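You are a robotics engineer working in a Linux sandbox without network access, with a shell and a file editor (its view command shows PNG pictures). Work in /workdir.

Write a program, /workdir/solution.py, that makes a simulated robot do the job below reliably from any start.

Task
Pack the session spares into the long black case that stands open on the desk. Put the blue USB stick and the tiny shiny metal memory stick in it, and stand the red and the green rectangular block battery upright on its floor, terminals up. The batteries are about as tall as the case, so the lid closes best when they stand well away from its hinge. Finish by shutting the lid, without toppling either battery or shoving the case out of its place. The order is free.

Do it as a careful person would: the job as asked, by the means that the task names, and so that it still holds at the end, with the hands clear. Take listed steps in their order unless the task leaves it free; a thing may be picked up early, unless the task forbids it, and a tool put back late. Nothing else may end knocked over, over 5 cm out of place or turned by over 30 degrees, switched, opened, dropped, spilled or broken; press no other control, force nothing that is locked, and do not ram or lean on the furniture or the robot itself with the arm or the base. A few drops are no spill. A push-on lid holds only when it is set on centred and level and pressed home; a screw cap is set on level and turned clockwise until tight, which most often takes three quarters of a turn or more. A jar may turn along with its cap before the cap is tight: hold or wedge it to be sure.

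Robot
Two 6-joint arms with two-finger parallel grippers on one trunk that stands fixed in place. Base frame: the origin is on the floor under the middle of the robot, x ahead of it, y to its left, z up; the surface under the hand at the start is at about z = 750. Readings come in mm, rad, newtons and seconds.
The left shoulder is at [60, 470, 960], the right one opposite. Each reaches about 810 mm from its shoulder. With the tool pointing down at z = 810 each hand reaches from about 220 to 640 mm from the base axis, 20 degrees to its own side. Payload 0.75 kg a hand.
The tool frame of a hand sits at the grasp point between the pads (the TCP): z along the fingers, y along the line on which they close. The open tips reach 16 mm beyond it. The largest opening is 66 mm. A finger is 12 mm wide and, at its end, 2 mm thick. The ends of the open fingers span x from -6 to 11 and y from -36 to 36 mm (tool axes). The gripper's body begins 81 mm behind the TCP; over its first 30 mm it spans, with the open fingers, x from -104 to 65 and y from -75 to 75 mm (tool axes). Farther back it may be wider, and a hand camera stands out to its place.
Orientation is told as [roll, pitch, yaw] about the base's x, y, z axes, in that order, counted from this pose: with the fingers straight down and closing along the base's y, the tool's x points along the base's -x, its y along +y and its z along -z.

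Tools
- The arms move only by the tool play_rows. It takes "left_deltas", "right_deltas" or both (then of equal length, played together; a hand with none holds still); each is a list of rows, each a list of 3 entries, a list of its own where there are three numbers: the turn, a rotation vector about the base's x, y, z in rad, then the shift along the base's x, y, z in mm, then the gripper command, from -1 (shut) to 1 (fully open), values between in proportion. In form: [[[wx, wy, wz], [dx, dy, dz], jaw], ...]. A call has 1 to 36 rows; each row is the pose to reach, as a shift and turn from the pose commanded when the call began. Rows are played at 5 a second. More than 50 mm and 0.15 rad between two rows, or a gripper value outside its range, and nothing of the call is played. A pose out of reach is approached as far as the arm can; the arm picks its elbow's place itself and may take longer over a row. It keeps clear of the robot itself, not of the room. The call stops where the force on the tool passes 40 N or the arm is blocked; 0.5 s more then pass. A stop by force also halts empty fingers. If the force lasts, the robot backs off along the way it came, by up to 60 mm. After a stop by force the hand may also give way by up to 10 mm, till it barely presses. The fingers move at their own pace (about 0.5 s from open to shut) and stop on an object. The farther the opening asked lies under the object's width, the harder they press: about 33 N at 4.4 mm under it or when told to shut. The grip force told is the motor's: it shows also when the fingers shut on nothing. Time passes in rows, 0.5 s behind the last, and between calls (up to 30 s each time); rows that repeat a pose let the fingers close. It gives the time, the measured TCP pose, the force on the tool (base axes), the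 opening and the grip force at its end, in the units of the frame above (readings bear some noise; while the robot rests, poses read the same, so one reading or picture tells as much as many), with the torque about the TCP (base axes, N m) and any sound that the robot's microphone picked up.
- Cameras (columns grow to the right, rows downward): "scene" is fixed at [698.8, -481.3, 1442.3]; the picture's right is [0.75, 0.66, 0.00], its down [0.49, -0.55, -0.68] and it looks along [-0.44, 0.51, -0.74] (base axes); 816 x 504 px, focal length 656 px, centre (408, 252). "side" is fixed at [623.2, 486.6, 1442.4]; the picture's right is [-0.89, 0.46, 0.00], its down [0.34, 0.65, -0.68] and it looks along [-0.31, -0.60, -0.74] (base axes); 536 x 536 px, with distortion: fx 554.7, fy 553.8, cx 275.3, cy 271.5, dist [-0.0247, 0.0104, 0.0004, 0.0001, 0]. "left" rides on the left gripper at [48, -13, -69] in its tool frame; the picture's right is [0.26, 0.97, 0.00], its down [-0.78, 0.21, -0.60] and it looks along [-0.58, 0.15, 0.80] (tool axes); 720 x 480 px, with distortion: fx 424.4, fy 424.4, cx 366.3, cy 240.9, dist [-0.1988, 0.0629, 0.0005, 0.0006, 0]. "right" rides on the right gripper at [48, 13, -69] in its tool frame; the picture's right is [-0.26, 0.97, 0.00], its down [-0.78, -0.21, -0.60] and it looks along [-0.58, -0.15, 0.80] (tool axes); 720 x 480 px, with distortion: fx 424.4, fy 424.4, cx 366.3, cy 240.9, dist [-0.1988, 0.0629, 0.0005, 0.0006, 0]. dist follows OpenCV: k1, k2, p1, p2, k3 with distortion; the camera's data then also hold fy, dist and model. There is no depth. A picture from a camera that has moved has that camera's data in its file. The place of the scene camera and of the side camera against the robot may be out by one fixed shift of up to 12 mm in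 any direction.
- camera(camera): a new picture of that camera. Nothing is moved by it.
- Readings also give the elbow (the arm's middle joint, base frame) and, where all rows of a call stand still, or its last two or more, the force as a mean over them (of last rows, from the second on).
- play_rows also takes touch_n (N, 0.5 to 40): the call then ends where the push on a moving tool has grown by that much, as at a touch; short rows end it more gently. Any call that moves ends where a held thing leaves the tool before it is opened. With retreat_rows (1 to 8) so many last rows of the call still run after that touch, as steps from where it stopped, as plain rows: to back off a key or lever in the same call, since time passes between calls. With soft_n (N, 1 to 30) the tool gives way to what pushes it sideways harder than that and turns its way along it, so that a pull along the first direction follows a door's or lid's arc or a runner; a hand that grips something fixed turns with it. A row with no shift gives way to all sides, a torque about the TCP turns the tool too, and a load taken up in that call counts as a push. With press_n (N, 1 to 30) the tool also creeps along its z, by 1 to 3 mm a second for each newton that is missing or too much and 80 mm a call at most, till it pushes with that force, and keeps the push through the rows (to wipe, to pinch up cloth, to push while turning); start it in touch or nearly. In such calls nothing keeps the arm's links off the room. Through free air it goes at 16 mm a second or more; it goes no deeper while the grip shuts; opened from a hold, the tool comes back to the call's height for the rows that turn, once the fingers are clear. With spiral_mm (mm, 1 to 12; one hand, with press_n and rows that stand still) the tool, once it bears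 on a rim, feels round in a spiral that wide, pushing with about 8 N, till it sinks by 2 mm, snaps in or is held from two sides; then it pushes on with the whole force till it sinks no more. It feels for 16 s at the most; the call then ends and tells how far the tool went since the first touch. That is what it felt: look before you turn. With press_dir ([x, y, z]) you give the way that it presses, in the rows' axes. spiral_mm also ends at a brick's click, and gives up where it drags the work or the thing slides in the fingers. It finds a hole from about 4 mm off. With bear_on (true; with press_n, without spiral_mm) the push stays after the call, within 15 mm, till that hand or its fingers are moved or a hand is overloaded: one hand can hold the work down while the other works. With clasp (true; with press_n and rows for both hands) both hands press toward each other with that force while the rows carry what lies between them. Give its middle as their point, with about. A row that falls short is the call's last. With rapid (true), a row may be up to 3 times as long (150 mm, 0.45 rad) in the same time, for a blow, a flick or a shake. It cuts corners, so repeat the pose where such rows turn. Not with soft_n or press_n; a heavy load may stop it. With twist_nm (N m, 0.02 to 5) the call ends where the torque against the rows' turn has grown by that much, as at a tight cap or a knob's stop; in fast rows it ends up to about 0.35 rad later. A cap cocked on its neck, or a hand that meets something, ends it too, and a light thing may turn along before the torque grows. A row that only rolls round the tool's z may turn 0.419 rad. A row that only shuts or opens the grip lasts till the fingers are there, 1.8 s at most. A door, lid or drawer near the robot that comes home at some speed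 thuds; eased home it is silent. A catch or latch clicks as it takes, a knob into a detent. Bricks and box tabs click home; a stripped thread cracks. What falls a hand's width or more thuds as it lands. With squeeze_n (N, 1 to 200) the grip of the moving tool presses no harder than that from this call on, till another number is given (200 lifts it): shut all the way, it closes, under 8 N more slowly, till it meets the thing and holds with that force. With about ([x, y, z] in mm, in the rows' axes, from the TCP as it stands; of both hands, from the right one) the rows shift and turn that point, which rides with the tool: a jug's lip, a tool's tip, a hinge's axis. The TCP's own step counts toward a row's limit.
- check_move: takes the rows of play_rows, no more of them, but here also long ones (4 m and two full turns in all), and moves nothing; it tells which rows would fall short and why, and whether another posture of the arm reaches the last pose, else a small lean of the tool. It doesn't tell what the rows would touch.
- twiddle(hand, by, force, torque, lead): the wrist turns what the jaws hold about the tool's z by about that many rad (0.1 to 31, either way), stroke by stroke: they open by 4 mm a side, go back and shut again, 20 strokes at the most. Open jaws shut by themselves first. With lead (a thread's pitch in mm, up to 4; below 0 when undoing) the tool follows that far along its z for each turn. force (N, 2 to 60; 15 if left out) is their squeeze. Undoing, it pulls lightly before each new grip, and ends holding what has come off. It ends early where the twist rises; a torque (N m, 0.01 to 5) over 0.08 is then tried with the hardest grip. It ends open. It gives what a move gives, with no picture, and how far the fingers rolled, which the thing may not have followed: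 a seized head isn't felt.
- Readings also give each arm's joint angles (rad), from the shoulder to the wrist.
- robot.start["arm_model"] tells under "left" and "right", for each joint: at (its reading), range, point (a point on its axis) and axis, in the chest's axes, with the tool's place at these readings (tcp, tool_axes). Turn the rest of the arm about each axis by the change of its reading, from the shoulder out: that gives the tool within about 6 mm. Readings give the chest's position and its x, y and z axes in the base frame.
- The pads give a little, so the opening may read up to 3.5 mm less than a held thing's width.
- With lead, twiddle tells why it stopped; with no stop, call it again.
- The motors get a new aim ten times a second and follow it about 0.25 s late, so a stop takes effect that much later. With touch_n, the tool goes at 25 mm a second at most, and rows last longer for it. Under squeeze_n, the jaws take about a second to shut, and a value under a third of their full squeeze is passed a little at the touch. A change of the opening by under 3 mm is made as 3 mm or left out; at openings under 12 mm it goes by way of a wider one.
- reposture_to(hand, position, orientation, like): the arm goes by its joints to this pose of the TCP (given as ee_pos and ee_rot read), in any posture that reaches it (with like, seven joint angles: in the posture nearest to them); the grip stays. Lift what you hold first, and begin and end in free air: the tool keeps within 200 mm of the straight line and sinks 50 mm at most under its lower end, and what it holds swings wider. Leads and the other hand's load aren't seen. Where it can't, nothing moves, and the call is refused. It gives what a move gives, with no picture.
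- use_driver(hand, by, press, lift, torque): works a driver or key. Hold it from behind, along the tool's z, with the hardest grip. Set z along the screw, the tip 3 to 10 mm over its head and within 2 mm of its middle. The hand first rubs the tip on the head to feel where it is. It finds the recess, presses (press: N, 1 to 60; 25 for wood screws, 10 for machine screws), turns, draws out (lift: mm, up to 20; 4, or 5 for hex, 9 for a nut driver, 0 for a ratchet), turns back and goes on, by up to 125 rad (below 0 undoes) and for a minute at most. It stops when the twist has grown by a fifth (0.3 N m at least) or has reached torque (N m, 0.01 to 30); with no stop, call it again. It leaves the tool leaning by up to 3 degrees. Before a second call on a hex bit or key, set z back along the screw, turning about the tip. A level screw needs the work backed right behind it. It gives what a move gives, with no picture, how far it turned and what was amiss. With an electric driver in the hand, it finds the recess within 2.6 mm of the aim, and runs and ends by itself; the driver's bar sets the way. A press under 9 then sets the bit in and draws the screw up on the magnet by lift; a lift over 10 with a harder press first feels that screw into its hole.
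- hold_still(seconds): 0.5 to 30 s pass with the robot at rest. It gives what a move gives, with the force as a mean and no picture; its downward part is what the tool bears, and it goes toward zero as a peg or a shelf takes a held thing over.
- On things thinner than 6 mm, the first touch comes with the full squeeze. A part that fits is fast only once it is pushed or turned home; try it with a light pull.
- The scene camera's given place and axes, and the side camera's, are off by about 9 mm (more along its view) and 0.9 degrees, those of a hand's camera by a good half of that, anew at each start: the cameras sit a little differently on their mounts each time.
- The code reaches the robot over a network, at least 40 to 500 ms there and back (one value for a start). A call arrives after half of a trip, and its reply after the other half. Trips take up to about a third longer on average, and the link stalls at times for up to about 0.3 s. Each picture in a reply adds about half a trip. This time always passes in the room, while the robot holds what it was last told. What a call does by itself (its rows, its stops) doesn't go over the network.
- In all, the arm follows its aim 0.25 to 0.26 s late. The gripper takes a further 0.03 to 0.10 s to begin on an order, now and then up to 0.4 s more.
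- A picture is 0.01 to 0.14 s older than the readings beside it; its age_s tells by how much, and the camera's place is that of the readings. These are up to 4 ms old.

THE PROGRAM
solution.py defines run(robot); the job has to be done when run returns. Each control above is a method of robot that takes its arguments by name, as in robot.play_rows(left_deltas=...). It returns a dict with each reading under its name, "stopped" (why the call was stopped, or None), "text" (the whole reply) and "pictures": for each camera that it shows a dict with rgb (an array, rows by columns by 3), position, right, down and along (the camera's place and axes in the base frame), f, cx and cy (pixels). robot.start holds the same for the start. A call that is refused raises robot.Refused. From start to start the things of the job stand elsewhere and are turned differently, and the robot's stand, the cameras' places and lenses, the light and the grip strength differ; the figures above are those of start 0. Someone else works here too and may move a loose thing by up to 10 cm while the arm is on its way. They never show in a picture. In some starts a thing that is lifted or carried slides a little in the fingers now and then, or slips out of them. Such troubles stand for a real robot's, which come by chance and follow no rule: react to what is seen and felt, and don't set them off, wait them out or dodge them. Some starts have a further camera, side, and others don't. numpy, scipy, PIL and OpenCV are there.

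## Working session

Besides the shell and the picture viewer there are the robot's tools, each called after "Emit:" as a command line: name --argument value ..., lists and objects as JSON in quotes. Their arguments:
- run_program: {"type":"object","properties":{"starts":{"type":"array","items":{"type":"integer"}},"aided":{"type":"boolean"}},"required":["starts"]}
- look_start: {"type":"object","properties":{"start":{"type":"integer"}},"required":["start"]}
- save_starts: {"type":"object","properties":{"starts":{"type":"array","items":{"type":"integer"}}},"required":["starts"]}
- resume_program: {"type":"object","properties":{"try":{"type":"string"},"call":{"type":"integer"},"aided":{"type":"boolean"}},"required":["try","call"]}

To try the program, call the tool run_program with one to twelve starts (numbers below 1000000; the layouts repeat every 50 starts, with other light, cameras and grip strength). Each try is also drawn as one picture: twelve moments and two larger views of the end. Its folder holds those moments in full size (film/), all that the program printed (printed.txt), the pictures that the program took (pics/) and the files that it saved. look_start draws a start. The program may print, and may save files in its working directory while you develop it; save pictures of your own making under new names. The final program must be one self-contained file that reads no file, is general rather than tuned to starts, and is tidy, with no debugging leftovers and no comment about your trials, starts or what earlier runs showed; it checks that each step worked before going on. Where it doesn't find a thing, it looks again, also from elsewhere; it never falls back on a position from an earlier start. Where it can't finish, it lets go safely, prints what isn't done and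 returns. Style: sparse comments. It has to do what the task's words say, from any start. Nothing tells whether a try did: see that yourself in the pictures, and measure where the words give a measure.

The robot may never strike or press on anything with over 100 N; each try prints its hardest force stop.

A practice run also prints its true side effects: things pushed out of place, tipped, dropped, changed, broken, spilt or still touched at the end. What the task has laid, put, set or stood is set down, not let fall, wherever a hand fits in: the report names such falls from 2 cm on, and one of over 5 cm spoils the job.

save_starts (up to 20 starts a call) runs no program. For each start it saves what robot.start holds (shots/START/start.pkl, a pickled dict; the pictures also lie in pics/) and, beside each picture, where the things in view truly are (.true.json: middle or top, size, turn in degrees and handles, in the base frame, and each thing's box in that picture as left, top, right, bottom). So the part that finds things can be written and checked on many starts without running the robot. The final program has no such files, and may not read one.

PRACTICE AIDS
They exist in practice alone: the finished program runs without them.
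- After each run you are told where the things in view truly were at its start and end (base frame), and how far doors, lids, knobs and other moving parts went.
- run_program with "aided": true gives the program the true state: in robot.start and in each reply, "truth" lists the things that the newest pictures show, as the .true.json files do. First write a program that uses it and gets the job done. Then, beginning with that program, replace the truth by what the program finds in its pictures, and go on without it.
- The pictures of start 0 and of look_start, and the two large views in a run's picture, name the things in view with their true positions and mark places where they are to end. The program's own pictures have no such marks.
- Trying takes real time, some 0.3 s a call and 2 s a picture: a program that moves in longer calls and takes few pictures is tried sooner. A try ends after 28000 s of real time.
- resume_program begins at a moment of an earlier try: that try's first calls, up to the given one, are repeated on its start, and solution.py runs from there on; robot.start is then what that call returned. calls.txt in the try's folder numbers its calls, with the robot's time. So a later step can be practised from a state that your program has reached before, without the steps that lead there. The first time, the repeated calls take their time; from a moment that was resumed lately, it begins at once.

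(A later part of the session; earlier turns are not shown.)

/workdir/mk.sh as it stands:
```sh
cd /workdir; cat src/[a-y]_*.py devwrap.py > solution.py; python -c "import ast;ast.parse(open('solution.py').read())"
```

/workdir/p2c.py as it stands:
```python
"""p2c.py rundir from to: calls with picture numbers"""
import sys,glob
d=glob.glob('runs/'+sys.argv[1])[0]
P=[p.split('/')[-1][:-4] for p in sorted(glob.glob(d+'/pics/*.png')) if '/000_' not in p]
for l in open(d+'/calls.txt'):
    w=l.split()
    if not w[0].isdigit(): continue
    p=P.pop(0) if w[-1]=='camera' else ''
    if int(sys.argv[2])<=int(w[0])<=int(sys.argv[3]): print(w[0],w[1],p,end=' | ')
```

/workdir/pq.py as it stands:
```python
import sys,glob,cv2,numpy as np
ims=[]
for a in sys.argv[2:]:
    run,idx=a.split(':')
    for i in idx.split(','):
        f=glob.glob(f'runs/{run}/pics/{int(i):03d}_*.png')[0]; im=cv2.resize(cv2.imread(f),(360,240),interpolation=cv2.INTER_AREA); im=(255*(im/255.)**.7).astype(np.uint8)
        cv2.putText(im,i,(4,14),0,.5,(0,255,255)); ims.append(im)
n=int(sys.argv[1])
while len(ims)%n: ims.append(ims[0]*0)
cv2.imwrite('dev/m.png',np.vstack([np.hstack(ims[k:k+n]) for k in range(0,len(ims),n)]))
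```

Emit:
run_program --starts '[446,444,423,430,402,442,443,411,412,428,439,435]'

```text
start 446: the program ran to its end; ended at 384 s after 144 calls; force stops 0; side effects: none; picture: runs/047_start446/film.png
truly, at the start (base frame, mm): usb stick middle [399.0, -369.0, 754.0], turned -43.0 degrees; microphone case inside top [430.0, -50.0, 755.0], turned -90.0 degrees; memory stick middle [544.0, -229.0, 752.0], turned 18.0 degrees; block battery middle [462.0, 91.0, 774.0], turned 148.0 degrees; block battery middle [618.0, 102.0, 774.0], turned -1.0 degrees; microphone case lid middle [505.0, -50.0, 848.0], turned to 115.0 degrees (shut 0.0, open 115.0); microphone case middle [430.0, -50.0, 776.0], turned -90.0 degrees
truly, at the end (base frame, mm): microphone case lid middle [432.0, -44.0, 806.0], turned to 1.2 degrees (shut 0.0, open 115.0); microfibre cloth middle [520.0, -599.0, 753.0], its own corners [[355.0, -430.0, 753.0], [353.0, -753.0, 754.0], [676.0, -761.0, 753.0], [678.0, -438.0, 755.0]], 100% lying open; microphone case middle [434.0, -44.0, 776.0], turned -89.0 degrees; cassette middle [670.0, 370.0, 755.0], turned -86.0 degrees; mug middle [675.0, 520.0, 797.0], turned 50.0 degrees; cassette middle [655.0, 240.0, 755.0], turned -96.0 degrees
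truly, parts that move: microphone case lid turns from 0 (shut) to 115 (open) degrees: 115 at the start, 1.1 to 115 on the way, 1.2 at the end

start 444: the program ran to its end; ended at 642 s after 257 calls; force stops 0; side effects: none; picture: runs/047_start444/film.png
truly, at the start (base frame, mm): usb stick middle [416.0, -180.0, 754.0], turned 148.0 degrees; microphone case inside top [430.0, 0.0, 755.0], turned -90.0 degrees; memory stick middle [599.0, -92.0, 752.0], turned 9.0 degrees; block battery middle [481.0, 207.0, 774.0], turned 24.0 degrees; block battery middle [581.0, 120.0, 774.0], turned 67.0 degrees; microphone case lid middle [505.0, 0.0, 848.0], turned to 115.0 degrees (shut 0.0, open 115.0); microphone case middle [430.0, 0.0, 776.0], turned -90.0 degrees; percussion shaker middle [665.0, 185.0, 805.0], turned -90.0 degrees; touch stylus middle [640.0, 50.0, 754.0], turned -85.0 degrees; cassette middle [655.0, 290.0, 755.0], turned -96.0 degrees; screen cleaning pad middle [735.0, 70.0, 764.0], turned -98.0 degrees; rechargeable battery middle [750.0, 239.0, 761.0], turned 0.0 degrees
truly, at the end (base frame, mm): microphone case lid middle [435.0, -1.0, 806.0], turned to 1.2 degrees (shut 0.0, open 115.0); microfibre cloth middle [521.0, -549.0, 753.0], its own corners [[355.0, -379.0, 753.0], [353.0, -703.0, 754.0], [676.0, -711.0, 753.0], [678.0, -388.0, 755.0]], 100% lying open; cassette middle [655.0, 290.0, 755.0], turned -96.0 degrees; cassette middle [670.0, 420.0, 755.0], turned -86.0 degrees; mug middle [675.0, 570.0, 797.0], turned 50.0 degrees; percussion shaker middle [665.0, 185.0, 805.0], turned -90.0 degrees; microphone case middle [436.0, -1.0, 776.0], turned -90.0 degrees
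truly, parts that move: microphone case lid turns from 0 (shut) to 115 (open) degrees: 115 at the start, 1.1 to 115 on the way, 1.2 at the end; tape stop key slides from 0 (shut) to 4 (open) mm: -0 at the start, -0 to -0 on the way, -0 at the end
Starting over: the memory stick is not where it was
Starting over: stopped in row 12 (right hand): the held thing left the tool; the commanded pose is now the measured one

start 423: the program ran to its end; ended at 407 s after 189 calls; force stops 0; side effects: none; picture: runs/047_start423/film.png
truly, at the start (base frame, mm): usb stick middle [468.0, -355.0, 754.0], turned 80.0 degrees; microphone case inside top [480.0, -50.0, 755.0], turned -90.0 degrees; memory stick middle [573.0, -109.0, 752.0], turned -138.0 degrees; block battery middle [482.0, 173.0, 774.0], turned -150.0 degrees; block battery middle [507.0, 129.0, 774.0], turned 59.0 degrees; microphone case lid middle [555.0, -50.0, 848.0], turned to 115.0 degrees (shut 0.0, open 115.0); microphone case middle [480.0, -50.0, 776.0], turned -90.0 degrees; percussion shaker middle [715.0, 135.0, 805.0], turned -90.0 degrees; touch stylus middle [690.0, 0.0, 754.0], turned -85.0 degrees
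truly, at the end (base frame, mm): microphone case lid middle [478.0, -58.0, 806.0], turned to 1.2 degrees (shut 0.0, open 115.0); microfibre cloth middle [571.0, -599.0, 753.0], its own corners [[405.0, -429.0, 753.0], [403.0, -753.0, 754.0], [726.0, -761.0, 753.0], [728.0, -438.0, 755.0]], 100% lying open; microphone case middle [480.0, -58.0, 776.0], turned -90.0 degrees
truly, parts that move: microphone case lid turns from 0 (shut) to 115 (open) degrees: 115 at the start, 1.1 to 115 on the way, 1.2 at the end; lead test button slides from 0 (shut) to 2 (open) mm: -0 at the start, -0 to -0 on the way, -0 at the end
Starting over: the USB stick is not where it was

start 430: the program ran to its end; ended at 307 s after 128 calls; force stops 0; side effects: none; picture: runs/047_start430/film.png
truly, at the start (base frame, mm): usb stick middle [470.0, -292.0, 754.0], turned 98.0 degrees; microphone case inside top [480.0, -50.0, 755.0], turned -90.0 degrees; memory stick middle [564.0, -185.0, 752.0], turned -22.0 degrees; block battery middle [421.0, 109.0, 774.0], turned -162.0 degrees; block battery middle [514.0, 85.0, 774.0], turned -18.0 degrees; microphone case lid middle [555.0, -50.0, 848.0], turned to 115.0 degrees (shut 0.0, open 115.0); microphone case middle [480.0, -50.0, 776.0], turned -90.0 degrees
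truly, at the end (base frame, mm): microphone case lid middle [482.0, -50.0, 806.0], turned to 1.2 degrees (shut 0.0, open 115.0); microfibre cloth middle [571.0, -599.0, 753.0], its own corners [[405.0, -429.0, 753.0], [403.0, -753.0, 754.0], [726.0, -761.0, 753.0], [728.0, -438.0, 755.0]], 100% lying open; microphone case middle [484.0, -50.0, 776.0], turned -90.0 degrees
truly, parts that move: microphone case lid turns from 0 (shut) to 115 (open) degrees: 115 at the start, 1.1 to 115 on the way, 1.2 at the end

start 402: the program ran to its end; ended at 490 s after 217 calls; force stops 0; side effects: none; picture: runs/047_start402/film.png
truly, at the start (base frame, mm): usb stick middle [403.0, -369.0, 754.0], turned 1.0 degrees; microphone case inside top [430.0, -50.0, 755.0], turned -90.0 degrees; memory stick middle [525.0, -114.0, 752.0], turned -121.0 degrees; block battery middle [463.0, 119.0, 774.0], turned 111.0 degrees; block battery middle [590.0, 90.0, 774.0], turned 30.0 degrees; microphone case lid middle [505.0, -50.0, 848.0], turned to 115.0 degrees (shut 0.0, open 115.0); microphone case middle [430.0, -50.0, 776.0], turned -90.0 degrees; percussion shaker middle [665.0, 135.0, 805.0], turned -90.0 degrees; yellow patch lead middle [730.0, -214.0, 769.0]; green patch lead middle [749.0, -316.0, 771.0]; touch stylus middle [640.0, 0.0, 754.0], turned -85.0 degrees; microfibre cloth middle [521.0, -599.0, 753.0], its own corners [[355.0, -429.0, 753.0], [353.0, -753.0, 754.0], [676.0, -761.0, 753.0], [678.0, -438.0, 755.0]], 100% lying open; headphone lead middle [774.0, -402.0, 786.0]; cassette middle [655.0, 240.0, 755.0], turned -96.0 degrees; red patch lead middle [738.0, -137.0, 769.0]
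truly, at the end (base frame, mm): memory stick middle [517.0, -106.0, 752.0], turned -145.0 degrees; microphone case lid middle [431.0, -52.0, 806.0], turned to 1.2 degrees (shut 0.0, open 115.0); microfibre cloth middle [521.0, -599.0, 753.0], its own corners [[355.0, -429.0, 753.0], [353.0, -753.0, 754.0], [676.0, -761.0, 753.0], [678.0, -438.0, 755.0]], 100% lying open; cassette middle [670.0, 370.0, 755.0], turned -86.0 degrees; microphone case middle [433.0, -52.0, 776.0], turned -91.0 degrees; mug middle [675.0, 520.0, 797.0], turned 50.0 degrees; cassette middle [655.0, 240.0, 755.0], turned -96.0 degrees
truly, parts that move: microphone case lid turns from 0 (shut) to 115 (open) degrees: 115 at the start, 1.2 to 115 on the way, 1.2 at the end; tape stop key slides from 0 (shut) to 4 (open) mm: -0 at the start, -0 to -0 on the way, -0 at the end
Starting over: the memory stick is out of reach
Starting over: the memory stick was missed
Starting over: the memory stick was missed
Starting over: the memory stick is out of reach
Not done: the memory stick is not packed.

start 442: the program ran to its end; ended at 540 s after 234 calls; force stops 0; side effects: memory stick was dropped, not set down; memory stick was let fall 9 cm into its place; picture: runs/047_start442/film.png
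truly, at the start (base frame, mm): usb stick middle [420.0, -347.0, 754.0], turned -65.0 degrees; microphone case inside top [480.0, -50.0, 755.0], turned -90.0 degrees; memory stick middle [667.0, -324.0, 752.0], turned 23.0 degrees; block battery middle [472.0, 169.0, 774.0], turned -89.0 degrees; block battery middle [524.0, 98.0, 774.0], turned -18.0 degrees; microphone case lid middle [555.0, -50.0, 848.0], turned to 115.0 degrees (shut 0.0, open 115.0); microphone case middle [480.0, -50.0, 776.0], turned -90.0 degrees
truly, at the end (base frame, mm): microphone case lid middle [478.0, -50.0, 806.0], turned to 1.2 degrees (shut 0.0, open 115.0); microfibre cloth middle [570.0, -599.0, 753.0], its own corners [[405.0, -430.0, 753.0], [403.0, -753.0, 754.0], [726.0, -761.0, 753.0], [728.0, -438.0, 755.0]], 100% lying open; microphone case middle [480.0, -50.0, 776.0], turned -89.0 degrees
truly, parts that move: microphone case lid turns from 0 (shut) to 115 (open) degrees: 115 at the start, 1.1 to 115 on the way, 1.2 at the end; tape stop key slides from 0 (shut) to 4 (open) mm: -0 at the start, -0 to -0 on the way, -0 at the end; first bay spring contact slides from 0 (shut) to 3 (open) mm: -0 at the start, -0 to -0 on the way, -0 at the end
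Starting over: stopped in row 18 (right hand): the held thing left the tool; the commanded pose is now the measured one
Starting over: the memory stick is out of reach
Starting over: the memory stick is out of reach
Starting over: stopped in row 8 (left hand): the held thing left the tool; the commanded pose is now the measured one
Not done: the memory stick is not packed.

start 443: the program ran to its end; ended at 283 s after 116 calls; force stops 0; side effects: none; picture: runs/047_start443/film.png
truly, at the start (base frame, mm): usb stick middle [473.0, -340.0, 754.0], turned 132.0 degrees; microphone case inside top [430.0, 0.0, 755.0], turned -90.0 degrees; memory stick middle [515.0, -271.0, 752.0], turned -34.0 degrees; block battery middle [400.0, 216.0, 774.0], turned -87.0 degrees; block battery middle [601.0, 184.0, 774.0], turned 165.0 degrees; microphone case lid middle [505.0, 0.0, 848.0], turned to 115.0 degrees (shut 0.0, open 115.0); microphone case middle [430.0, 0.0, 776.0], turned -90.0 degrees; yellow patch lead middle [730.0, -164.0, 769.0]; percussion shaker middle [665.0, 185.0, 805.0], turned -90.0 degrees; green patch lead middle [749.0, -266.0, 771.0]; touch stylus middle [640.0, 49.0, 754.0], turned -85.0 degrees; red patch lead middle [738.0, -87.0, 769.0]; microfibre cloth middle [520.0, -549.0, 753.0], its own corners [[355.0, -380.0, 753.0], [353.0, -703.0, 754.0], [676.0, -711.0, 753.0], [678.0, -388.0, 755.0]], 100% lying open
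truly, at the end (base frame, mm): microphone case lid middle [428.0, 0.0, 806.0], turned to 1.1 degrees (shut 0.0, open 115.0); microfibre cloth middle [520.0, -549.0, 753.0], its own corners [[355.0, -380.0, 753.0], [353.0, -703.0, 754.0], [676.0, -711.0, 753.0], [678.0, -388.0, 755.0]], 100% lying open; cassette middle [655.0, 290.0, 755.0], turned -96.0 degrees; cassette middle [670.0, 420.0, 755.0], turned -86.0 degrees; percussion shaker middle [665.0, 185.0, 805.0], turned -90.0 degrees; mug middle [675.0, 570.0, 797.0], turned 50.0 degrees; microphone case middle [430.0, 0.0, 776.0], turned -90.0 degrees
truly, parts that move: microphone case lid turns from 0 (shut) to 115 (open) degrees: 115 at the start, 1.1 to 115 on the way, 1.1 at the end; second bay spring contact slides from 0 (shut) to 3 (open) mm: -0 at the start, -0 to -0 on the way, -0 at the end

start 411: the program ran to its end; ended at 386 s after 166 calls; force stops 1, the hardest at 40 N; side effects: none; picture: runs/047_start411/film.png
truly, at the start (base frame, mm): usb stick middle [574.0, -227.0, 754.0], turned -159.0 degrees; microphone case inside top [430.0, 0.0, 755.0], turned -90.0 degrees; memory stick middle [408.0, -135.0, 752.0], turned 18.0 degrees; block battery middle [462.0, 145.0, 774.0], turned -151.0 degrees; block battery middle [585.0, 99.0, 774.0], turned -76.0 degrees; microphone case lid middle [505.0, 0.0, 848.0], turned to 115.0 degrees (shut 0.0, open 115.0); microphone case middle [430.0, 0.0, 776.0], turned -90.0 degrees; left control key middle [438.0, -928.0, 758.0], slid to -0.0 (shut 0.0, open 2.0); function key middle [438.0, -951.0, 758.0], slid to -0.0 (shut 0.0, open 2.0); microfibre cloth middle [520.0, -549.0, 753.0], its own corners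 [[355.0, -380.0, 753.0], [353.0, -703.0, 754.0], [676.0, -711.0, 753.0], [678.0, -388.0, 755.0]], 100% lying open; left alt key middle [437.0, -975.0, 758.0], slid to -0.0 (shut 0.0, open 2.0); percussion shaker middle [665.0, 185.0, 805.0], turned -90.0 degrees; c key middle [456.0, -1003.0, 759.0], slid to -0.0 (shut 0.0, open 2.0); touch stylus middle [640.0, 49.0, 754.0], turned -85.0 degrees; v key middle [456.0, -1022.0, 759.0], slid to -0.0 (shut 0.0, open 2.0); space key middle [437.0, -1041.0, 758.0], slid to -0.0 (shut 0.0, open 2.0)
truly, at the end (base frame, mm): microphone case lid middle [428.0, 1.0, 806.0], turned to 1.1 degrees (shut 0.0, open 115.0); microfibre cloth middle [520.0, -549.0, 753.0], its own corners [[355.0, -380.0, 753.0], [353.0, -703.0, 754.0], [676.0, -711.0, 753.0], [678.0, -388.0, 755.0]], 100% lying open; cassette middle [655.0, 290.0, 755.0], turned -96.0 degrees; cassette middle [670.0, 420.0, 755.0], turned -86.0 degrees; mug middle [675.0, 570.0, 797.0], turned 50.0 degrees; percussion shaker middle [665.0, 185.0, 805.0], turned -90.0 degrees; microphone case middle [430.0, 1.0, 776.0], turned -90.0 degrees
truly, parts that move: microphone case lid turns from 0 (shut) to 115 (open) degrees: 115 at the start, 0.9 to 115 on the way, 1.1 at the end; left control key slides from 0 (shut) to 2 (open) mm: -0 at the start, -0 to -0 on the way, -0 at the end; function key slides from 0 (shut) to 2 (open) mm: -0 at the start, -0 to -0 on the way, -0 at the end; left alt key slides from 0 (shut) to 2 (open) mm: -0 at the start, -0 to -0 on the way, -0 at the end; c key slides from 0 (shut) to 2 (open) mm: -0 at the start, -0 to -0 on the way, -0 at the end; v key slides from 0 (shut) to 2 (open) mm: -0 at the start, -0 to -0 on the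 way, -0 at the end; space key slides from 0 (shut) to 2 (open) mm: -0 at the start, -0 to -0 on the way, -0 at the end
Starting over: stopped in row 1 (right hand): the force on the tool passed its limit at 40 N (the readings are from after the stop); the commanded pose is now the measured one

start 412: the program ran to its end; ended at 305 s after 140 calls; force stops 1, the hardest at 40 N; side effects: none; picture: runs/047_start412/film.png
truly, at the start (base frame, mm): usb stick middle [427.0, -337.0, 754.0], turned 169.0 degrees; microphone case inside top [480.0, -50.0, 755.0], turned -90.0 degrees; memory stick middle [597.0, -203.0, 752.0], turned 121.0 degrees; block battery middle [463.0, 179.0, 774.0], turned -10.0 degrees; block battery middle [522.0, 145.0, 774.0], turned -171.0 degrees; microphone case lid middle [555.0, -50.0, 848.0], turned to 115.0 degrees (shut 0.0, open 115.0); microphone case middle [480.0, -50.0, 776.0], turned -90.0 degrees; percussion shaker middle [715.0, 135.0, 805.0], turned -90.0 degrees; touch stylus middle [690.0, -1.0, 754.0], turned -85.0 degrees
truly, at the end (base frame, mm): microphone case lid middle [479.0, -50.0, 806.0], turned to 1.3 degrees (shut 0.0, open 115.0); microfibre cloth middle [570.0, -599.0, 753.0], its own corners [[405.0, -430.0, 753.0], [403.0, -753.0, 754.0], [726.0, -761.0, 753.0], [728.0, -438.0, 755.0]], 100% lying open; microphone case middle [480.0, -50.0, 776.0], turned -90.0 degrees
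truly, parts that move: microphone case lid turns from 0 (shut) to 115 (open) degrees: 115 at the start, 1.2 to 115 on the way, 1.3 at the end
Starting over: stopped in row 4 (left hand): the force on the tool passed its limit at 40 N (the readings are from after the stop); the commanded pose is now the measured one

start 428: the program ran to its end; ended at 245 s after 118 calls; force stops 0; side effects: none; picture: runs/047_start428/film.png
truly, at the start (base frame, mm): usb stick middle [446.0, -205.0, 754.0], turned 100.0 degrees; microphone case inside top [380.0, 0.0, 755.0], turned -90.0 degrees; memory stick middle [411.0, -270.0, 752.0], turned 88.0 degrees; block battery middle [335.0, 244.0, 774.0], turned -111.0 degrees; block battery middle [416.0, 175.0, 774.0], turned 84.0 degrees; microphone case lid middle [455.0, 0.0, 848.0], turned to 115.0 degrees (shut 0.0, open 115.0); microphone case middle [380.0, 0.0, 776.0], turned -90.0 degrees; percussion shaker middle [615.0, 185.0, 805.0], turned -90.0 degrees; touch stylus middle [590.0, 50.0, 754.0], turned -85.0 degrees; cassette middle [605.0, 290.0, 755.0], turned -96.0 degrees; screen cleaning pad middle [685.0, 70.0, 764.0], turned -98.0 degrees; rechargeable battery middle [700.0, 239.0, 761.0], turned 0.0 degrees; rechargeable battery middle [700.0, 269.0, 761.0], turned 0.0 degrees; battery tray middle [700.0, 270.0, 758.0], turned -90.0 degrees; rechargeable battery middle [700.0, 301.0, 761.0], turned 0.0 degrees; cassette middle [620.0, 420.0, 755.0], turned -86.0 degrees
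truly, at the end (base frame, mm): microphone case lid middle [379.0, 0.0, 806.0], turned to 1.1 degrees (shut 0.0, open 115.0); microfibre cloth middle [471.0, -549.0, 753.0], its own corners [[305.0, -379.0, 753.0], [303.0, -703.0, 754.0], [626.0, -711.0, 753.0], [628.0, -388.0, 755.0]], 100% lying open; cassette middle [605.0, 290.0, 755.0], turned -96.0 degrees; cassette middle [620.0, 420.0, 755.0], turned -86.0 degrees; percussion shaker middle [615.0, 185.0, 805.0], turned -90.0 degrees; mug middle [625.0, 570.0, 797.0], turned 50.0 degrees; microphone case middle [381.0, 0.0, 776.0], turned -90.0 degrees; tape stop key middle [722.0, 376.0, 795.0], slid to -0.0 (shut 0.0, open 4.0); rechargeable battery middle [700.0, 301.0, 761.0], turned 0.0 degrees; rechargeable battery middle [700.0, 269.0, 761.0], turned 0.0 degrees; green patch lead middle [699.0, -266.0, 771.0]; headphone lead middle [724.0, -352.0, 786.0]; battery tray middle [700.0, 270.0, 758.0], turned -90.0 degrees
truly, parts that move: microphone case lid turns from 0 (shut) to 115 (open) degrees: 115 at the start, 1 to 115 on the way, 1.1 at the end; tape stop key slides from 0 (shut) to 4 (open) mm: -0 at the start, -0 to -0 on the way, -0 at the end; tape rewind key slides from 0 (shut) to 4 (open) mm: -0 at the start, -0 to -0 on the way, -0 at the end

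start 439: the program ran to its end; ended at 276 s after 123 calls; force stops 0; side effects: none; picture: runs/047_start439/film.png
truly, at the start (base frame, mm): usb stick middle [500.0, -316.0, 754.0], turned 60.0 degrees; microphone case inside top [430.0, 0.0, 755.0], turned -90.0 degrees; memory stick middle [456.0, -157.0, 752.0], turned -9.0 degrees; block battery middle [466.0, 160.0, 774.0], turned 61.0 degrees; block battery middle [488.0, 217.0, 774.0], turned -171.0 degrees; microphone case lid middle [505.0, 0.0, 848.0], turned to 115.0 degrees (shut 0.0, open 115.0); microphone case middle [430.0, 0.0, 776.0], turned -90.0 degrees; percussion shaker middle [665.0, 185.0, 805.0], turned -90.0 degrees; touch stylus middle [640.0, 50.0, 754.0], turned -85.0 degrees; cassette middle [655.0, 290.0, 755.0], turned -96.0 degrees
truly, at the end (base frame, mm): microphone case lid middle [428.0, -1.0, 806.0], turned to 1.0 degrees (shut 0.0, open 115.0); microfibre cloth middle [521.0, -549.0, 753.0], its own corners [[355.0, -379.0, 753.0], [353.0, -703.0, 754.0], [676.0, -711.0, 753.0], [678.0, -388.0, 755.0]], 100% lying open; cassette middle [655.0, 290.0, 755.0], turned -96.0 degrees; cassette middle [670.0, 420.0, 755.0], turned -86.0 degrees; percussion shaker middle [665.0, 185.0, 805.0], turned -90.0 degrees; mug middle [675.0, 570.0, 797.0], turned 50.0 degrees; microphone case middle [430.0, -1.0, 776.0], turned -90.0 degrees
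truly, parts that move: microphone case lid turns from 0 (shut) to 115 (open) degrees: 115 at the start, 1 to 115 on the way, 1 at the end; tape stop key slides from 0 (shut) to 4 (open) mm: -0 at the start, -0 to -0 on the way, -0 at the end

start 435: the program ran to its end; ended at 276 s after 125 calls; force stops 0; side effects: none; picture: runs/047_start435/film.png
truly, at the start (base frame, mm): usb stick middle [496.0, -198.0, 754.0], turned -66.0 degrees; microphone case inside top [480.0, 0.0, 755.0], turned -90.0 degrees; memory stick middle [519.0, -327.0, 752.0], turned -123.0 degrees; block battery middle [496.0, 160.0, 774.0], turned -87.0 degrees; block battery middle [566.0, 149.0, 774.0], turned 45.0 degrees; microphone case lid middle [555.0, 0.0, 848.0], turned to 115.0 degrees (shut 0.0, open 115.0); microphone case middle [480.0, 0.0, 776.0], turned -90.0 degrees
truly, at the end (base frame, mm): microphone case lid middle [477.0, -4.0, 806.0], turned to 1.2 degrees (shut 0.0, open 115.0); microfibre cloth middle [570.0, -549.0, 753.0], its own corners [[405.0, -380.0, 753.0], [403.0, -703.0, 754.0], [726.0, -711.0, 753.0], [728.0, -388.0, 755.0]], 100% lying open; cassette middle [705.0, 290.0, 755.0], turned -96.0 degrees; microphone case middle [479.0, -4.0, 776.0], turned -90.0 degrees
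truly, parts that move: microphone case lid turns from 0 (shut) to 115 (open) degrees: 115 at the start, 1.1 to 115 on the way, 1.2 at the end
```

View /workdir/runs/047_start402/film.png

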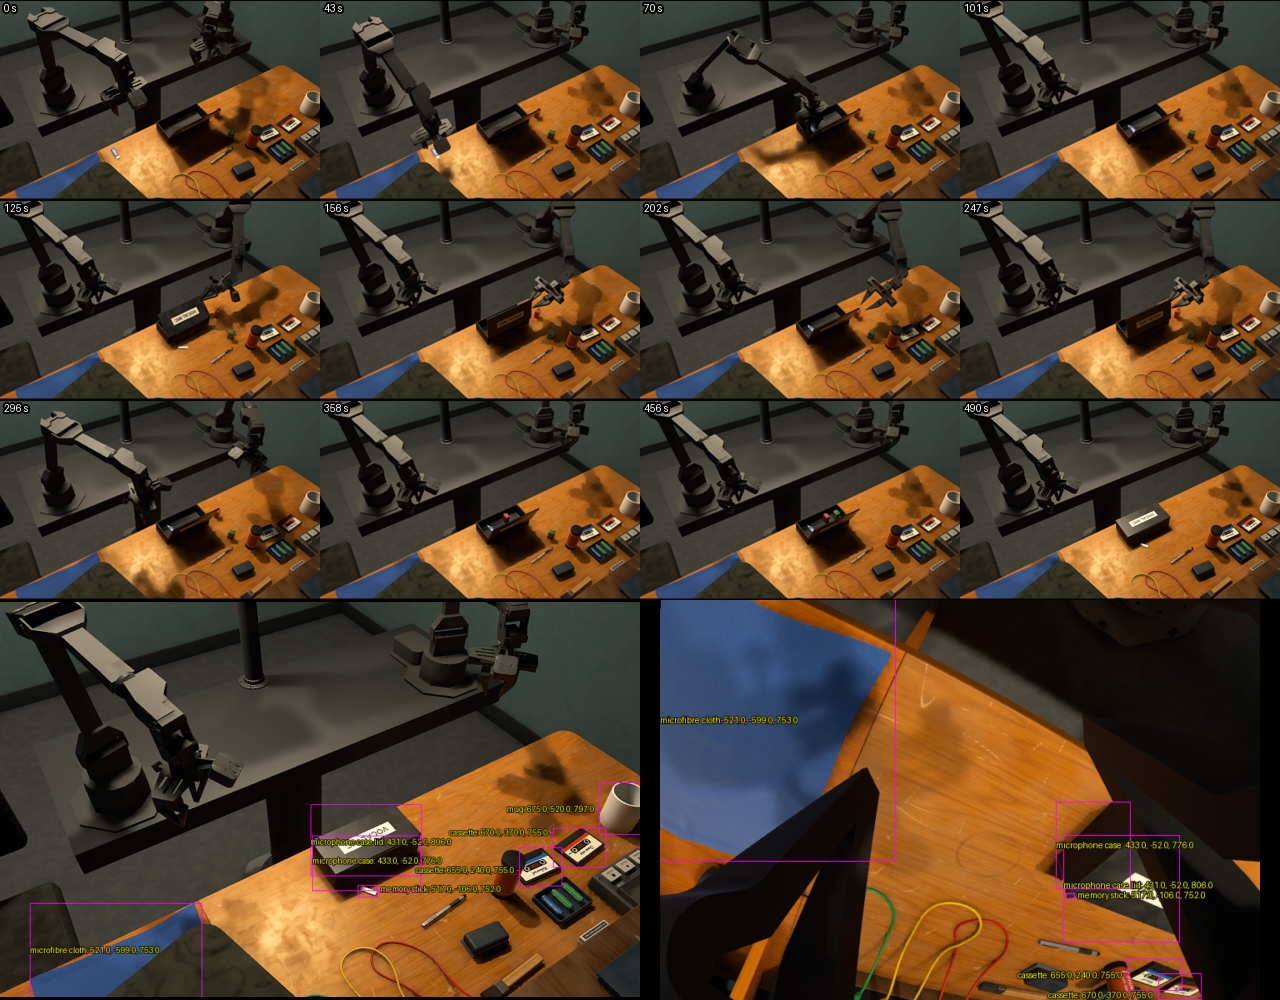

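```bash
cd /workdir; python p2c.py 047_start402 1 175; echo; head -30 runs/047_start402/calls.txt | cut -c1-200
```

```text
1 2.1  | 2 2.1 002_left | 3 2.3 003_right | 4 5.9  | 5 5.9 006_left | 6 6.1 007_right | 7 8.1  | 8 8.2 009_left | 9 8.3 010_right | 10 11.3  | 11 11.3 013_left | 12 11.5 014_right | 13 15.7  | 14 15.8 016_left | 15 15.9 017_right | 16 16.0 018_scene | 17 16.1 019_side | 18 42.9  | 19 43.1 022_right | 20 44.5  | 21 46.0  | 22 46.1 025_right | 23 48.2  | 24 49.4  | 25 50.3  | 26 52.1  | 27 55.0  | 28 62.9  | 29 62.9 035_scene | 30 63.0 036_side | 31 66.3  | 32 69.8  | 33 72.5  | 34 77.7  | 35 84.3  | 36 84.4 045_left | 37 84.8 046_right | 38 88.8  | 39 88.8 048_left | 40 89.3 049_right | 41 91.6  | 42 91.6 052_left | 43 92.0 053_right | 44 95.4  | 45 95.4 055_left | 46 95.9 056_right | 47 100.6  | 48 100.7 059_left | 49 101.1 060_right | 50 101.5 061_scene | 51 101.6 062_side | 52 114.6  | 53 114.6 065_scene | 54 114.7 066_side | 55 116.8  | 56 124.6  | 57 128.1  | 58 131.5  | 59 131.5 073_right | 60 133.7  | 61 135.3  | 62 135.3 076_right | 63 137.5  | 64 138.6  | 65 140.6  | 66 142.8  | 67 144.7  | 68 148.3  | 69 156.2  | 70 160.1  | 71 163.3  | 72 169.2  | 73 171.6  | 74 171.6 092_left | 75 172.1 093_right | 76 176.0  | 77 176.1 095_left | 78 176.6 096_right | 79 178.9  | 80 178.9 099_left | 81 179.4 100_right | 82 182.8  | 83 182.8 102_left | 84 183.4 103_right | 85 188.0  | 86 188.1 105_left | 87 188.6 106_right | 88 189.2 108_scene | 89 189.3 109_side | 90 202.1  | 91 203.1  | 92 203.1 113_scene | 93 203.2 114_side | 94 205.3  | 95 213.1  | 96 216.5  | 97 219.8  | 98 219.9 120_right | 99 221.6  | 100 223.1  | 101 223.2 123_right | 102 225.3  | 103 226.4  | 104 227.4  | 105 228.3  | 106 229.3  | 107 231.3  | 108 233.7  | 109 235.6  | 110 239.0  |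 111 246.7  | 112 250.9  | 113 254.0  | 114 260.0  | 115 262.4  | 116 262.4 141_left | 117 263.0 142_right | 118 267.0  | 119 267.0 144_left | 120 267.5 145_right | 121 270.0  | 122 270.1 147_left | 123 270.6 148_right | 124 273.9  | 125 274.0 151_left | 126 274.5 152_right | 127 279.2  | 128 279.2 154_left | 129 279.8 155_right | 130 280.4 156_scene | 131 280.5 157_side | 132 288.4  | 133 288.5 159_left | 134 289.0 160_right | 135 293.1  | 136 293.2 162_left | 137 293.7 163_right | 138 296.3  | 139 296.3 166_left | 140 296.8 167_right | 141 300.2  | 142 300.3 169_left | 143 300.9 170_right | 144 305.7  | 145 305.7 172_left | 146 306.3 173_right | 147 307.0 174_scene | 148 307.1 175_side | 149 317.9  | 150 317.9 177_left | 151 321.2  | 152 322.8  | 153 322.8 180_left | 154 325.2  | 155 327.1  | 156 330.1  | 157 334.4  | 158 335.3  | 159 335.4 187_scene | 160 335.5 188_side | 161 338.6  | 162 340.7  | 163 343.4  | 164 347.4  | 165 352.6  | 166 352.6 194_right | 167 358.4  | 168 368.8  | 169 369.7  | 170 369.8 199_scene | 171 369.9 200_side | 172 372.0  | 173 379.7  | 174 383.1  | 175 386.7  | 
1 2.1 s play_rows
2 2.1 s camera
3 2.3 s camera
4 5.9 s play_rows
5 5.9 s camera
6 6.1 s camera
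7 8.1 s play_rows
8 8.2 s camera
9 8.3 s camera
10 11.3 s play_rows
11 11.3 s camera
12 11.5 s camera
13 15.7 s play_rows
14 15.8 s camera
15 15.9 s camera
16 16.0 s camera
17 16.1 s camera
18 42.9 s play_rows
19 43.1 s camera
20 44.5 s play_rows
21 46.0 s play_rows
22 46.1 s camera
23 48.2 s play_rows
24 49.4 s play_rows
25 50.3 s play_rows
26 52.1 s play_rows
27 55.0 s play_rows
28 62.9 s play_rows
29 62.9 s camera
30 63.0 s camera
```

```bash
cd /workdir && sh mk.sh && python pq.py 4 047_start402:73,76,120,123,7,10,14,49 && cat ks.py | head -120
```

```text
"""kinematic dry run of the job on truth layouts: ks.py mode layouts"""
exec(open('dv.py').read())
import copy,traceback
np.set_printoptions(precision=0,suppress=True,linewidth=200,sign=' ')
mode=sys.argv[1]; V=len(sys.argv)>3
def say(*a):
    if V: print('   ',*a)
class FakeRig(Rig):
    def __init__(s,real):
        s.arms=real.arms; s.fixed=[]; s.q={a.name:s.rest(a) for a in s.arms.values()}; s.g={n:66 for n in HANDS}; s.reading={n+'_contact_force':0 for n in HANDS}; s.rows=0; s.job=None
        for a in s.arms.values(): a.opening=66
    def joints(s,arm): return s.q[arm.name]
    def gap(s,arm): return s.g[arm.name]
    def push(s,arm): return 9
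    def move(s,paths,step=25,touching=False,**k):
        for a,p in paths.items():
            p=np.atleast_2d(p); assert np.isfinite(p).all(),'nan path'
            s.rows+=len(resample(a,np.vstack([s.q[a.name],p]),step,.11))+3; s.q[a.name]=p[-1]
            if a.opening: s.g[a.name]=a.opening
    def settle(s,*a): pass
    def grip(s,arm,o,rows=3): arm.opening=o; s.g[arm.name]=o or s.width
class Dry(Job):
    def __init__(s,sc):
        s.rig=sc.rig=FakeRig(sc.rig); s.scene=sc; s.arms=list(s.rig.arms.values()); s.grasp=s.lid_holder=None; s.shut=False; s.o=''
    def look(s,*n): return []
    def explore(s):
        s.rig.move({a:s.rig.rest(a) for a in s.arms})
    def check_case(s): pass
    def confirm(s,th,*a): return th.box
    def find_terminals(s,th):
        for box in (th.box,th.box.flipped()):
            if not vantage(s.scene,box.centre+box.R[:,2]*box.half[2],unit(box.R[:,2]+.4*UP)): s.o+='(blind)'
        th.doubtful=False
    def inspect(s):
        for t in s.scene.things:
            if t.packed and t.standing: s.look_at([t.box.centre+10*UP],unit(UP+[-.2,0,0]))
        s.rig.clicked=True
    def pick(s,g,t):
        s.rig.width=g.width; _p=s.plan
        def plan(*a):
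            r=_p(*a)
            if r: s.rig.width=r[1].width
            return r
        s.plan=plan
        try: Job.pick(s,g,t)
        finally: del s.plan
        g=s.grasp; R,p=g.arm.chain(g.path[-1])[:2]
        s.o+='|%s%s%s%s%.1f t%2.0f h%2.0f'%(g.thing.name[4],g.arm.name[0],'L' if s.lid_holder else ' ','!' if s.scene.caution<1 else ' ',g.cost,np.degrees(np.arccos(-R[2,2])),(p+R@[4,0,16])[2]-750)
    def choose(s,th):
        r=Job.choose(s,th); l=set_down(s.scene,r[0],*r[1]); s.o+=' [%.1f]'%(r[0].cost+(l[0] if l else 99)); return r
    def put(s,t):
        th=s.grasp.thing; Job.put(s,t); s.o+=' %3.0f,%3.0f%s'%(*s.scene.case.local(th.box.centre)[:2],'~' if th.toppled() else '')
def free_spot(sc,th,rng,near,rad):
    for _ in range(999):
        a=rng.uniform(0,6.3); c=near+rad*np.sqrt(rng.uniform(.1,1))*np.array([np.cos(a),np.sin(a),0]); b=Box(c,th.size,th.box.R)
        P=np.float32(b.surface(5).T); loc=sc.case.local(c)
        if -66<loc[0]<180 and min(x.distance(P).min() for x in [sc.case.body()]+[t.box for t in sc.things if t is not th])>15 and sc.clutter_distance(P).min()>15: return b
a=sys.argv[2]
for l in (range(*map(int,a.split(':'))) if ':' in a else map(int,a.split(','))):
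    sc=true_scene(l); t0=time.time(); rng=np.random.default_rng(l); o=''
    if mode=='moved':
        for th in sc.things: th.box=free_spot(sc,th,rng,th.box.centre,100)
    if mode in('lying','lyingin','stickin'):
        for th,c in zip(sc.things[2:],([0,-55,759.5],[6,-10,757.5])): th.box=Box(sc.case.point(c),th.size,yawed(np.pi/2)); th.packed=True
        for th in sc.things[:1]:
            R=yawed(rng.uniform(0,6.3))@th.postures[1]; c=th.box.centre*[1,1,0]+[0,0,759]
            if mode=='lyingin': c=sc.case.point([rng.uniform(-15,15),rng.uniform(40,70),764])
            th.box=Box(c,th.size,R)
    if mode!='plain': o=' '.join('%.0f,%.0f'%tuple(sc.case.local(t.box.centre)[:2]) for t in sc.things if not t.packed)
    sc.battery_side=1; job=Dry(sc)
    def print(*a,**k):
        job.o+=' <'+str(a[0]).replace('Starting over: ','')[:45]+'>'
        if V: sys.stdout.write(' '.join(map(str,a))+'\n')
    if V: say=lambda *a:sys.stdout.write('   '+' '.join(map(str,a))+'\n')
    try: job.work()
    except Exception: job.o+=traceback.format_exc()
    sys.stdout.write('%2d %s %s %.0fs %.0fs\n'%(l,o,job.o,job.rig.rows/5,time.time()-t0)); sys.stdout.flush()
```

View /workdir/dev/m.png

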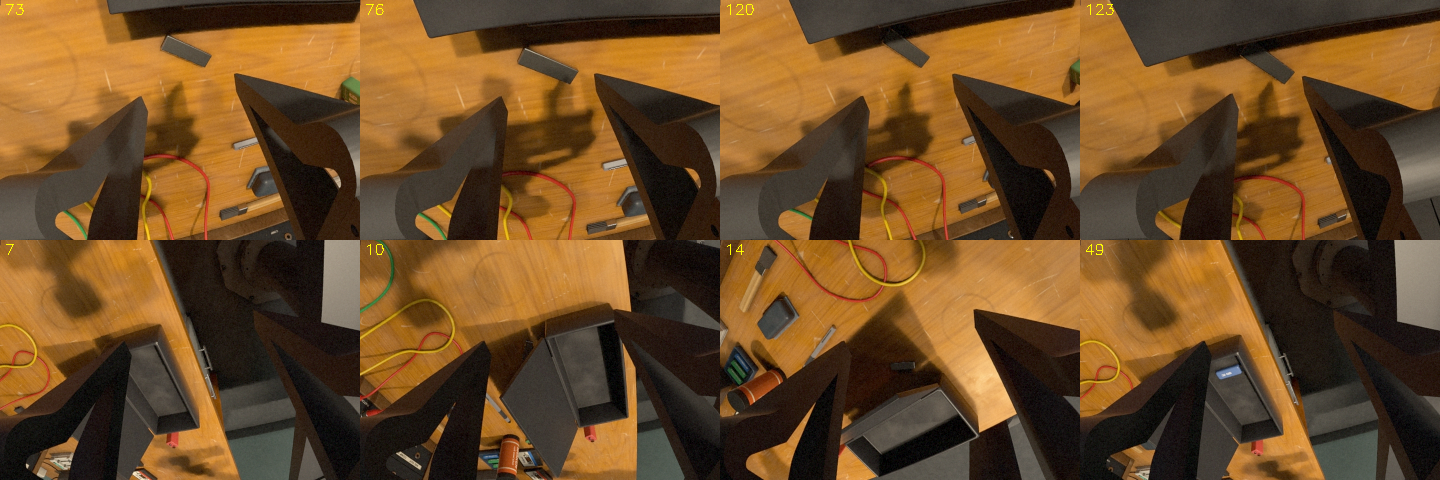

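Emit:
run_program --starts '[402,411,412]' --aided true

```text
start 402: the program ran to its end; ended at 272 s after 130 calls; force stops 0; side effects: none; picture: runs/048_start402/film.png
truly, at the start (base frame, mm): usb stick middle [403.0, -369.0, 754.0], turned 1.0 degrees; microphone case inside top [430.0, -50.0, 755.0], turned -90.0 degrees; memory stick middle [525.0, -114.0, 752.0], turned -121.0 degrees; block battery middle [463.0, 119.0, 774.0], turned 111.0 degrees; block battery middle [590.0, 90.0, 774.0], turned 30.0 degrees; microphone case lid middle [505.0, -50.0, 848.0], turned to 115.0 degrees (shut 0.0, open 115.0); microphone case middle [430.0, -50.0, 776.0], turned -90.0 degrees; percussion shaker middle [665.0, 135.0, 805.0], turned -90.0 degrees; yellow patch lead middle [730.0, -214.0, 769.0]; green patch lead middle [749.0, -316.0, 771.0]; touch stylus middle [640.0, 0.0, 754.0], turned -85.0 degrees; microfibre cloth middle [521.0, -599.0, 753.0], its own corners [[355.0, -429.0, 753.0], [353.0, -753.0, 754.0], [676.0, -761.0, 753.0], [678.0, -438.0, 755.0]], 100% lying open; headphone lead middle [774.0, -402.0, 786.0]; cassette middle [655.0, 240.0, 755.0], turned -96.0 degrees; red patch lead middle [738.0, -137.0, 769.0]
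truly, at the end (base frame, mm): memory stick middle [525.0, -114.0, 752.0], turned -121.0 degrees; microphone case lid middle [428.0, -50.0, 806.0], turned to 1.3 degrees (shut 0.0, open 115.0); microfibre cloth middle [521.0, -599.0, 753.0], its own corners [[355.0, -429.0, 753.0], [353.0, -753.0, 754.0], [676.0, -761.0, 753.0], [678.0, -438.0, 755.0]], 100% lying open; cassette middle [670.0, 370.0, 755.0], turned -86.0 degrees; microphone case middle [430.0, -50.0, 776.0], turned -90.0 degrees; mug middle [675.0, 520.0, 797.0], turned 50.0 degrees; cassette middle [655.0, 240.0, 755.0], turned -96.0 degrees
truly, parts that move: microphone case lid turns from 0 (shut) to 115 (open) degrees: 115 at the start, 1.2 to 115 on the way, 1.3 at the end; tape stop key slides from 0 (shut) to 4 (open) mm: -0 at the start, -0 to -0 on the way, -0 at the end
Starting over: the memory stick is out of reach
Starting over: the memory stick is out of reach
Not done: the memory stick is not packed.

start 411: the program ran to its end; ended at 326 s after 130 calls; force stops 0; side effects: none; picture: runs/048_start411/film.png
truly, at the start (base frame, mm): usb stick middle [574.0, -227.0, 754.0], turned -159.0 degrees; microphone case inside top [430.0, 0.0, 755.0], turned -90.0 degrees; memory stick middle [408.0, -135.0, 752.0], turned 18.0 degrees; block battery middle [462.0, 145.0, 774.0], turned -151.0 degrees; block battery middle [585.0, 99.0, 774.0], turned -76.0 degrees; microphone case lid middle [505.0, 0.0, 848.0], turned to 115.0 degrees (shut 0.0, open 115.0); microphone case middle [430.0, 0.0, 776.0], turned -90.0 degrees; left control key middle [438.0, -928.0, 758.0], slid to -0.0 (shut 0.0, open 2.0); function key middle [438.0, -951.0, 758.0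], slid to -0.0 (shut 0.0, open 2.0); microfibre cloth middle [520.0, -549.0, 753.0], its own corners [[355.0, -380.0, 753.0], [353.0, -703.0, 754.0], [676.0, -711.0, 753.0], [678.0, -388.0, 755.0]], 100% lying open; left alt key middle [437.0, -975.0, 758.0], slid to -0.0 (shut 0.0, open 2.0); percussion shaker middle [665.0, 185.0, 805.0], turned -90.0 degrees; c key middle [456.0, -1003.0, 759.0], slid to -0.0 (shut 0.0, open 2.0); touch stylus middle [640.0, 49.0, 754.0], turned -85.0 degrees; v key middle [456.0, -1022.0, 759.0], slid to -0.0 (shut 0.0, open 2.0); space key middle [437.0, -1041.0, 758.0], slid to -0.0 (shut 0.0, open 2.0)
truly, at the end (base frame, mm): microphone case lid middle [429.0, 1.0, 806.0], turned to 1.1 degrees (shut 0.0, open 115.0); microfibre cloth middle [520.0, -549.0, 753.0], its own corners [[355.0, -380.0, 753.0], [353.0, -703.0, 754.0], [676.0, -711.0, 753.0], [678.0, -388.0, 755.0]], 100% lying open; cassette middle [655.0, 290.0, 755.0], turned -96.0 degrees; cassette middle [670.0, 420.0, 755.0], turned -86.0 degrees; percussion shaker middle [665.0, 185.0, 805.0], turned -90.0 degrees; mug middle [675.0, 570.0, 797.0], turned 50.0 degrees; microphone case middle [431.0, 1.0, 776.0], turned -90.0 degrees
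truly, parts that move: microphone case lid turns from 0 (shut) to 115 (open) degrees: 115 at the start, 1 to 115 on the way, 1.1 at the end; left control key slides from 0 (shut) to 2 (open) mm: -0 at the start, -0 to -0 on the way, -0 at the end; function key slides from 0 (shut) to 2 (open) mm: -0 at the start, -0 to -0 on the way, -0 at the end; left alt key slides from 0 (shut) to 2 (open) mm: -0 at the start, -0 to -0 on the way, -0 at the end; c key slides from 0 (shut) to 2 (open) mm: -0 at the start, -0 to -0 on the way, -0 at the end; v key slides from 0 (shut) to 2 (open) mm: -0 at the start, -0 to -0 on the way, -0 at the end; space key slides from 0 (shut) to 2 (open) mm: -0 at the start, -0 to -0 on the way, -0 at the end

start 412: the program ran to its end; ended at 448 s after 195 calls; force stops 2, the hardest at 40 N; side effects: none; picture: runs/048_start412/film.png
truly, at the start (base frame, mm): usb stick middle [427.0, -337.0, 754.0], turned 169.0 degrees; microphone case inside top [480.0, -50.0, 755.0], turned -90.0 degrees; memory stick middle [597.0, -203.0, 752.0], turned 121.0 degrees; block battery middle [463.0, 179.0, 774.0], turned -10.0 degrees; block battery middle [522.0, 145.0, 774.0], turned -171.0 degrees; microphone case lid middle [555.0, -50.0, 848.0], turned to 115.0 degrees (shut 0.0, open 115.0); microphone case middle [480.0, -50.0, 776.0], turned -90.0 degrees; percussion shaker middle [715.0, 135.0, 805.0], turned -90.0 degrees; touch stylus middle [690.0, -1.0, 754.0], turned -85.0 degrees
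truly, at the end (base frame, mm): microphone case lid middle [479.0, -52.0, 806.0], turned to 1.3 degrees (shut 0.0, open 115.0); microfibre cloth middle [570.0, -599.0, 753.0], its own corners [[405.0, -430.0, 753.0], [403.0, -753.0, 754.0], [726.0, -761.0, 753.0], [728.0, -438.0, 755.0]], 100% lying open; microphone case middle [480.0, -52.0, 776.0], turned -90.0 degrees
truly, parts that move: microphone case lid turns from 0 (shut) to 115 (open) degrees: 115 at the start, 1.2 to 115 on the way, 1.3 at the end
Starting over: stopped in row 3 (left hand): the force on the tool passed its limit at 40 N (the readings are from after the stop); the commanded pose is now the measured one
Starting over: stopped in row 3 (left hand): the force on the tool passed its limit at 40 N (the readings are from after the stop); the commanded pose is now the measured one
```

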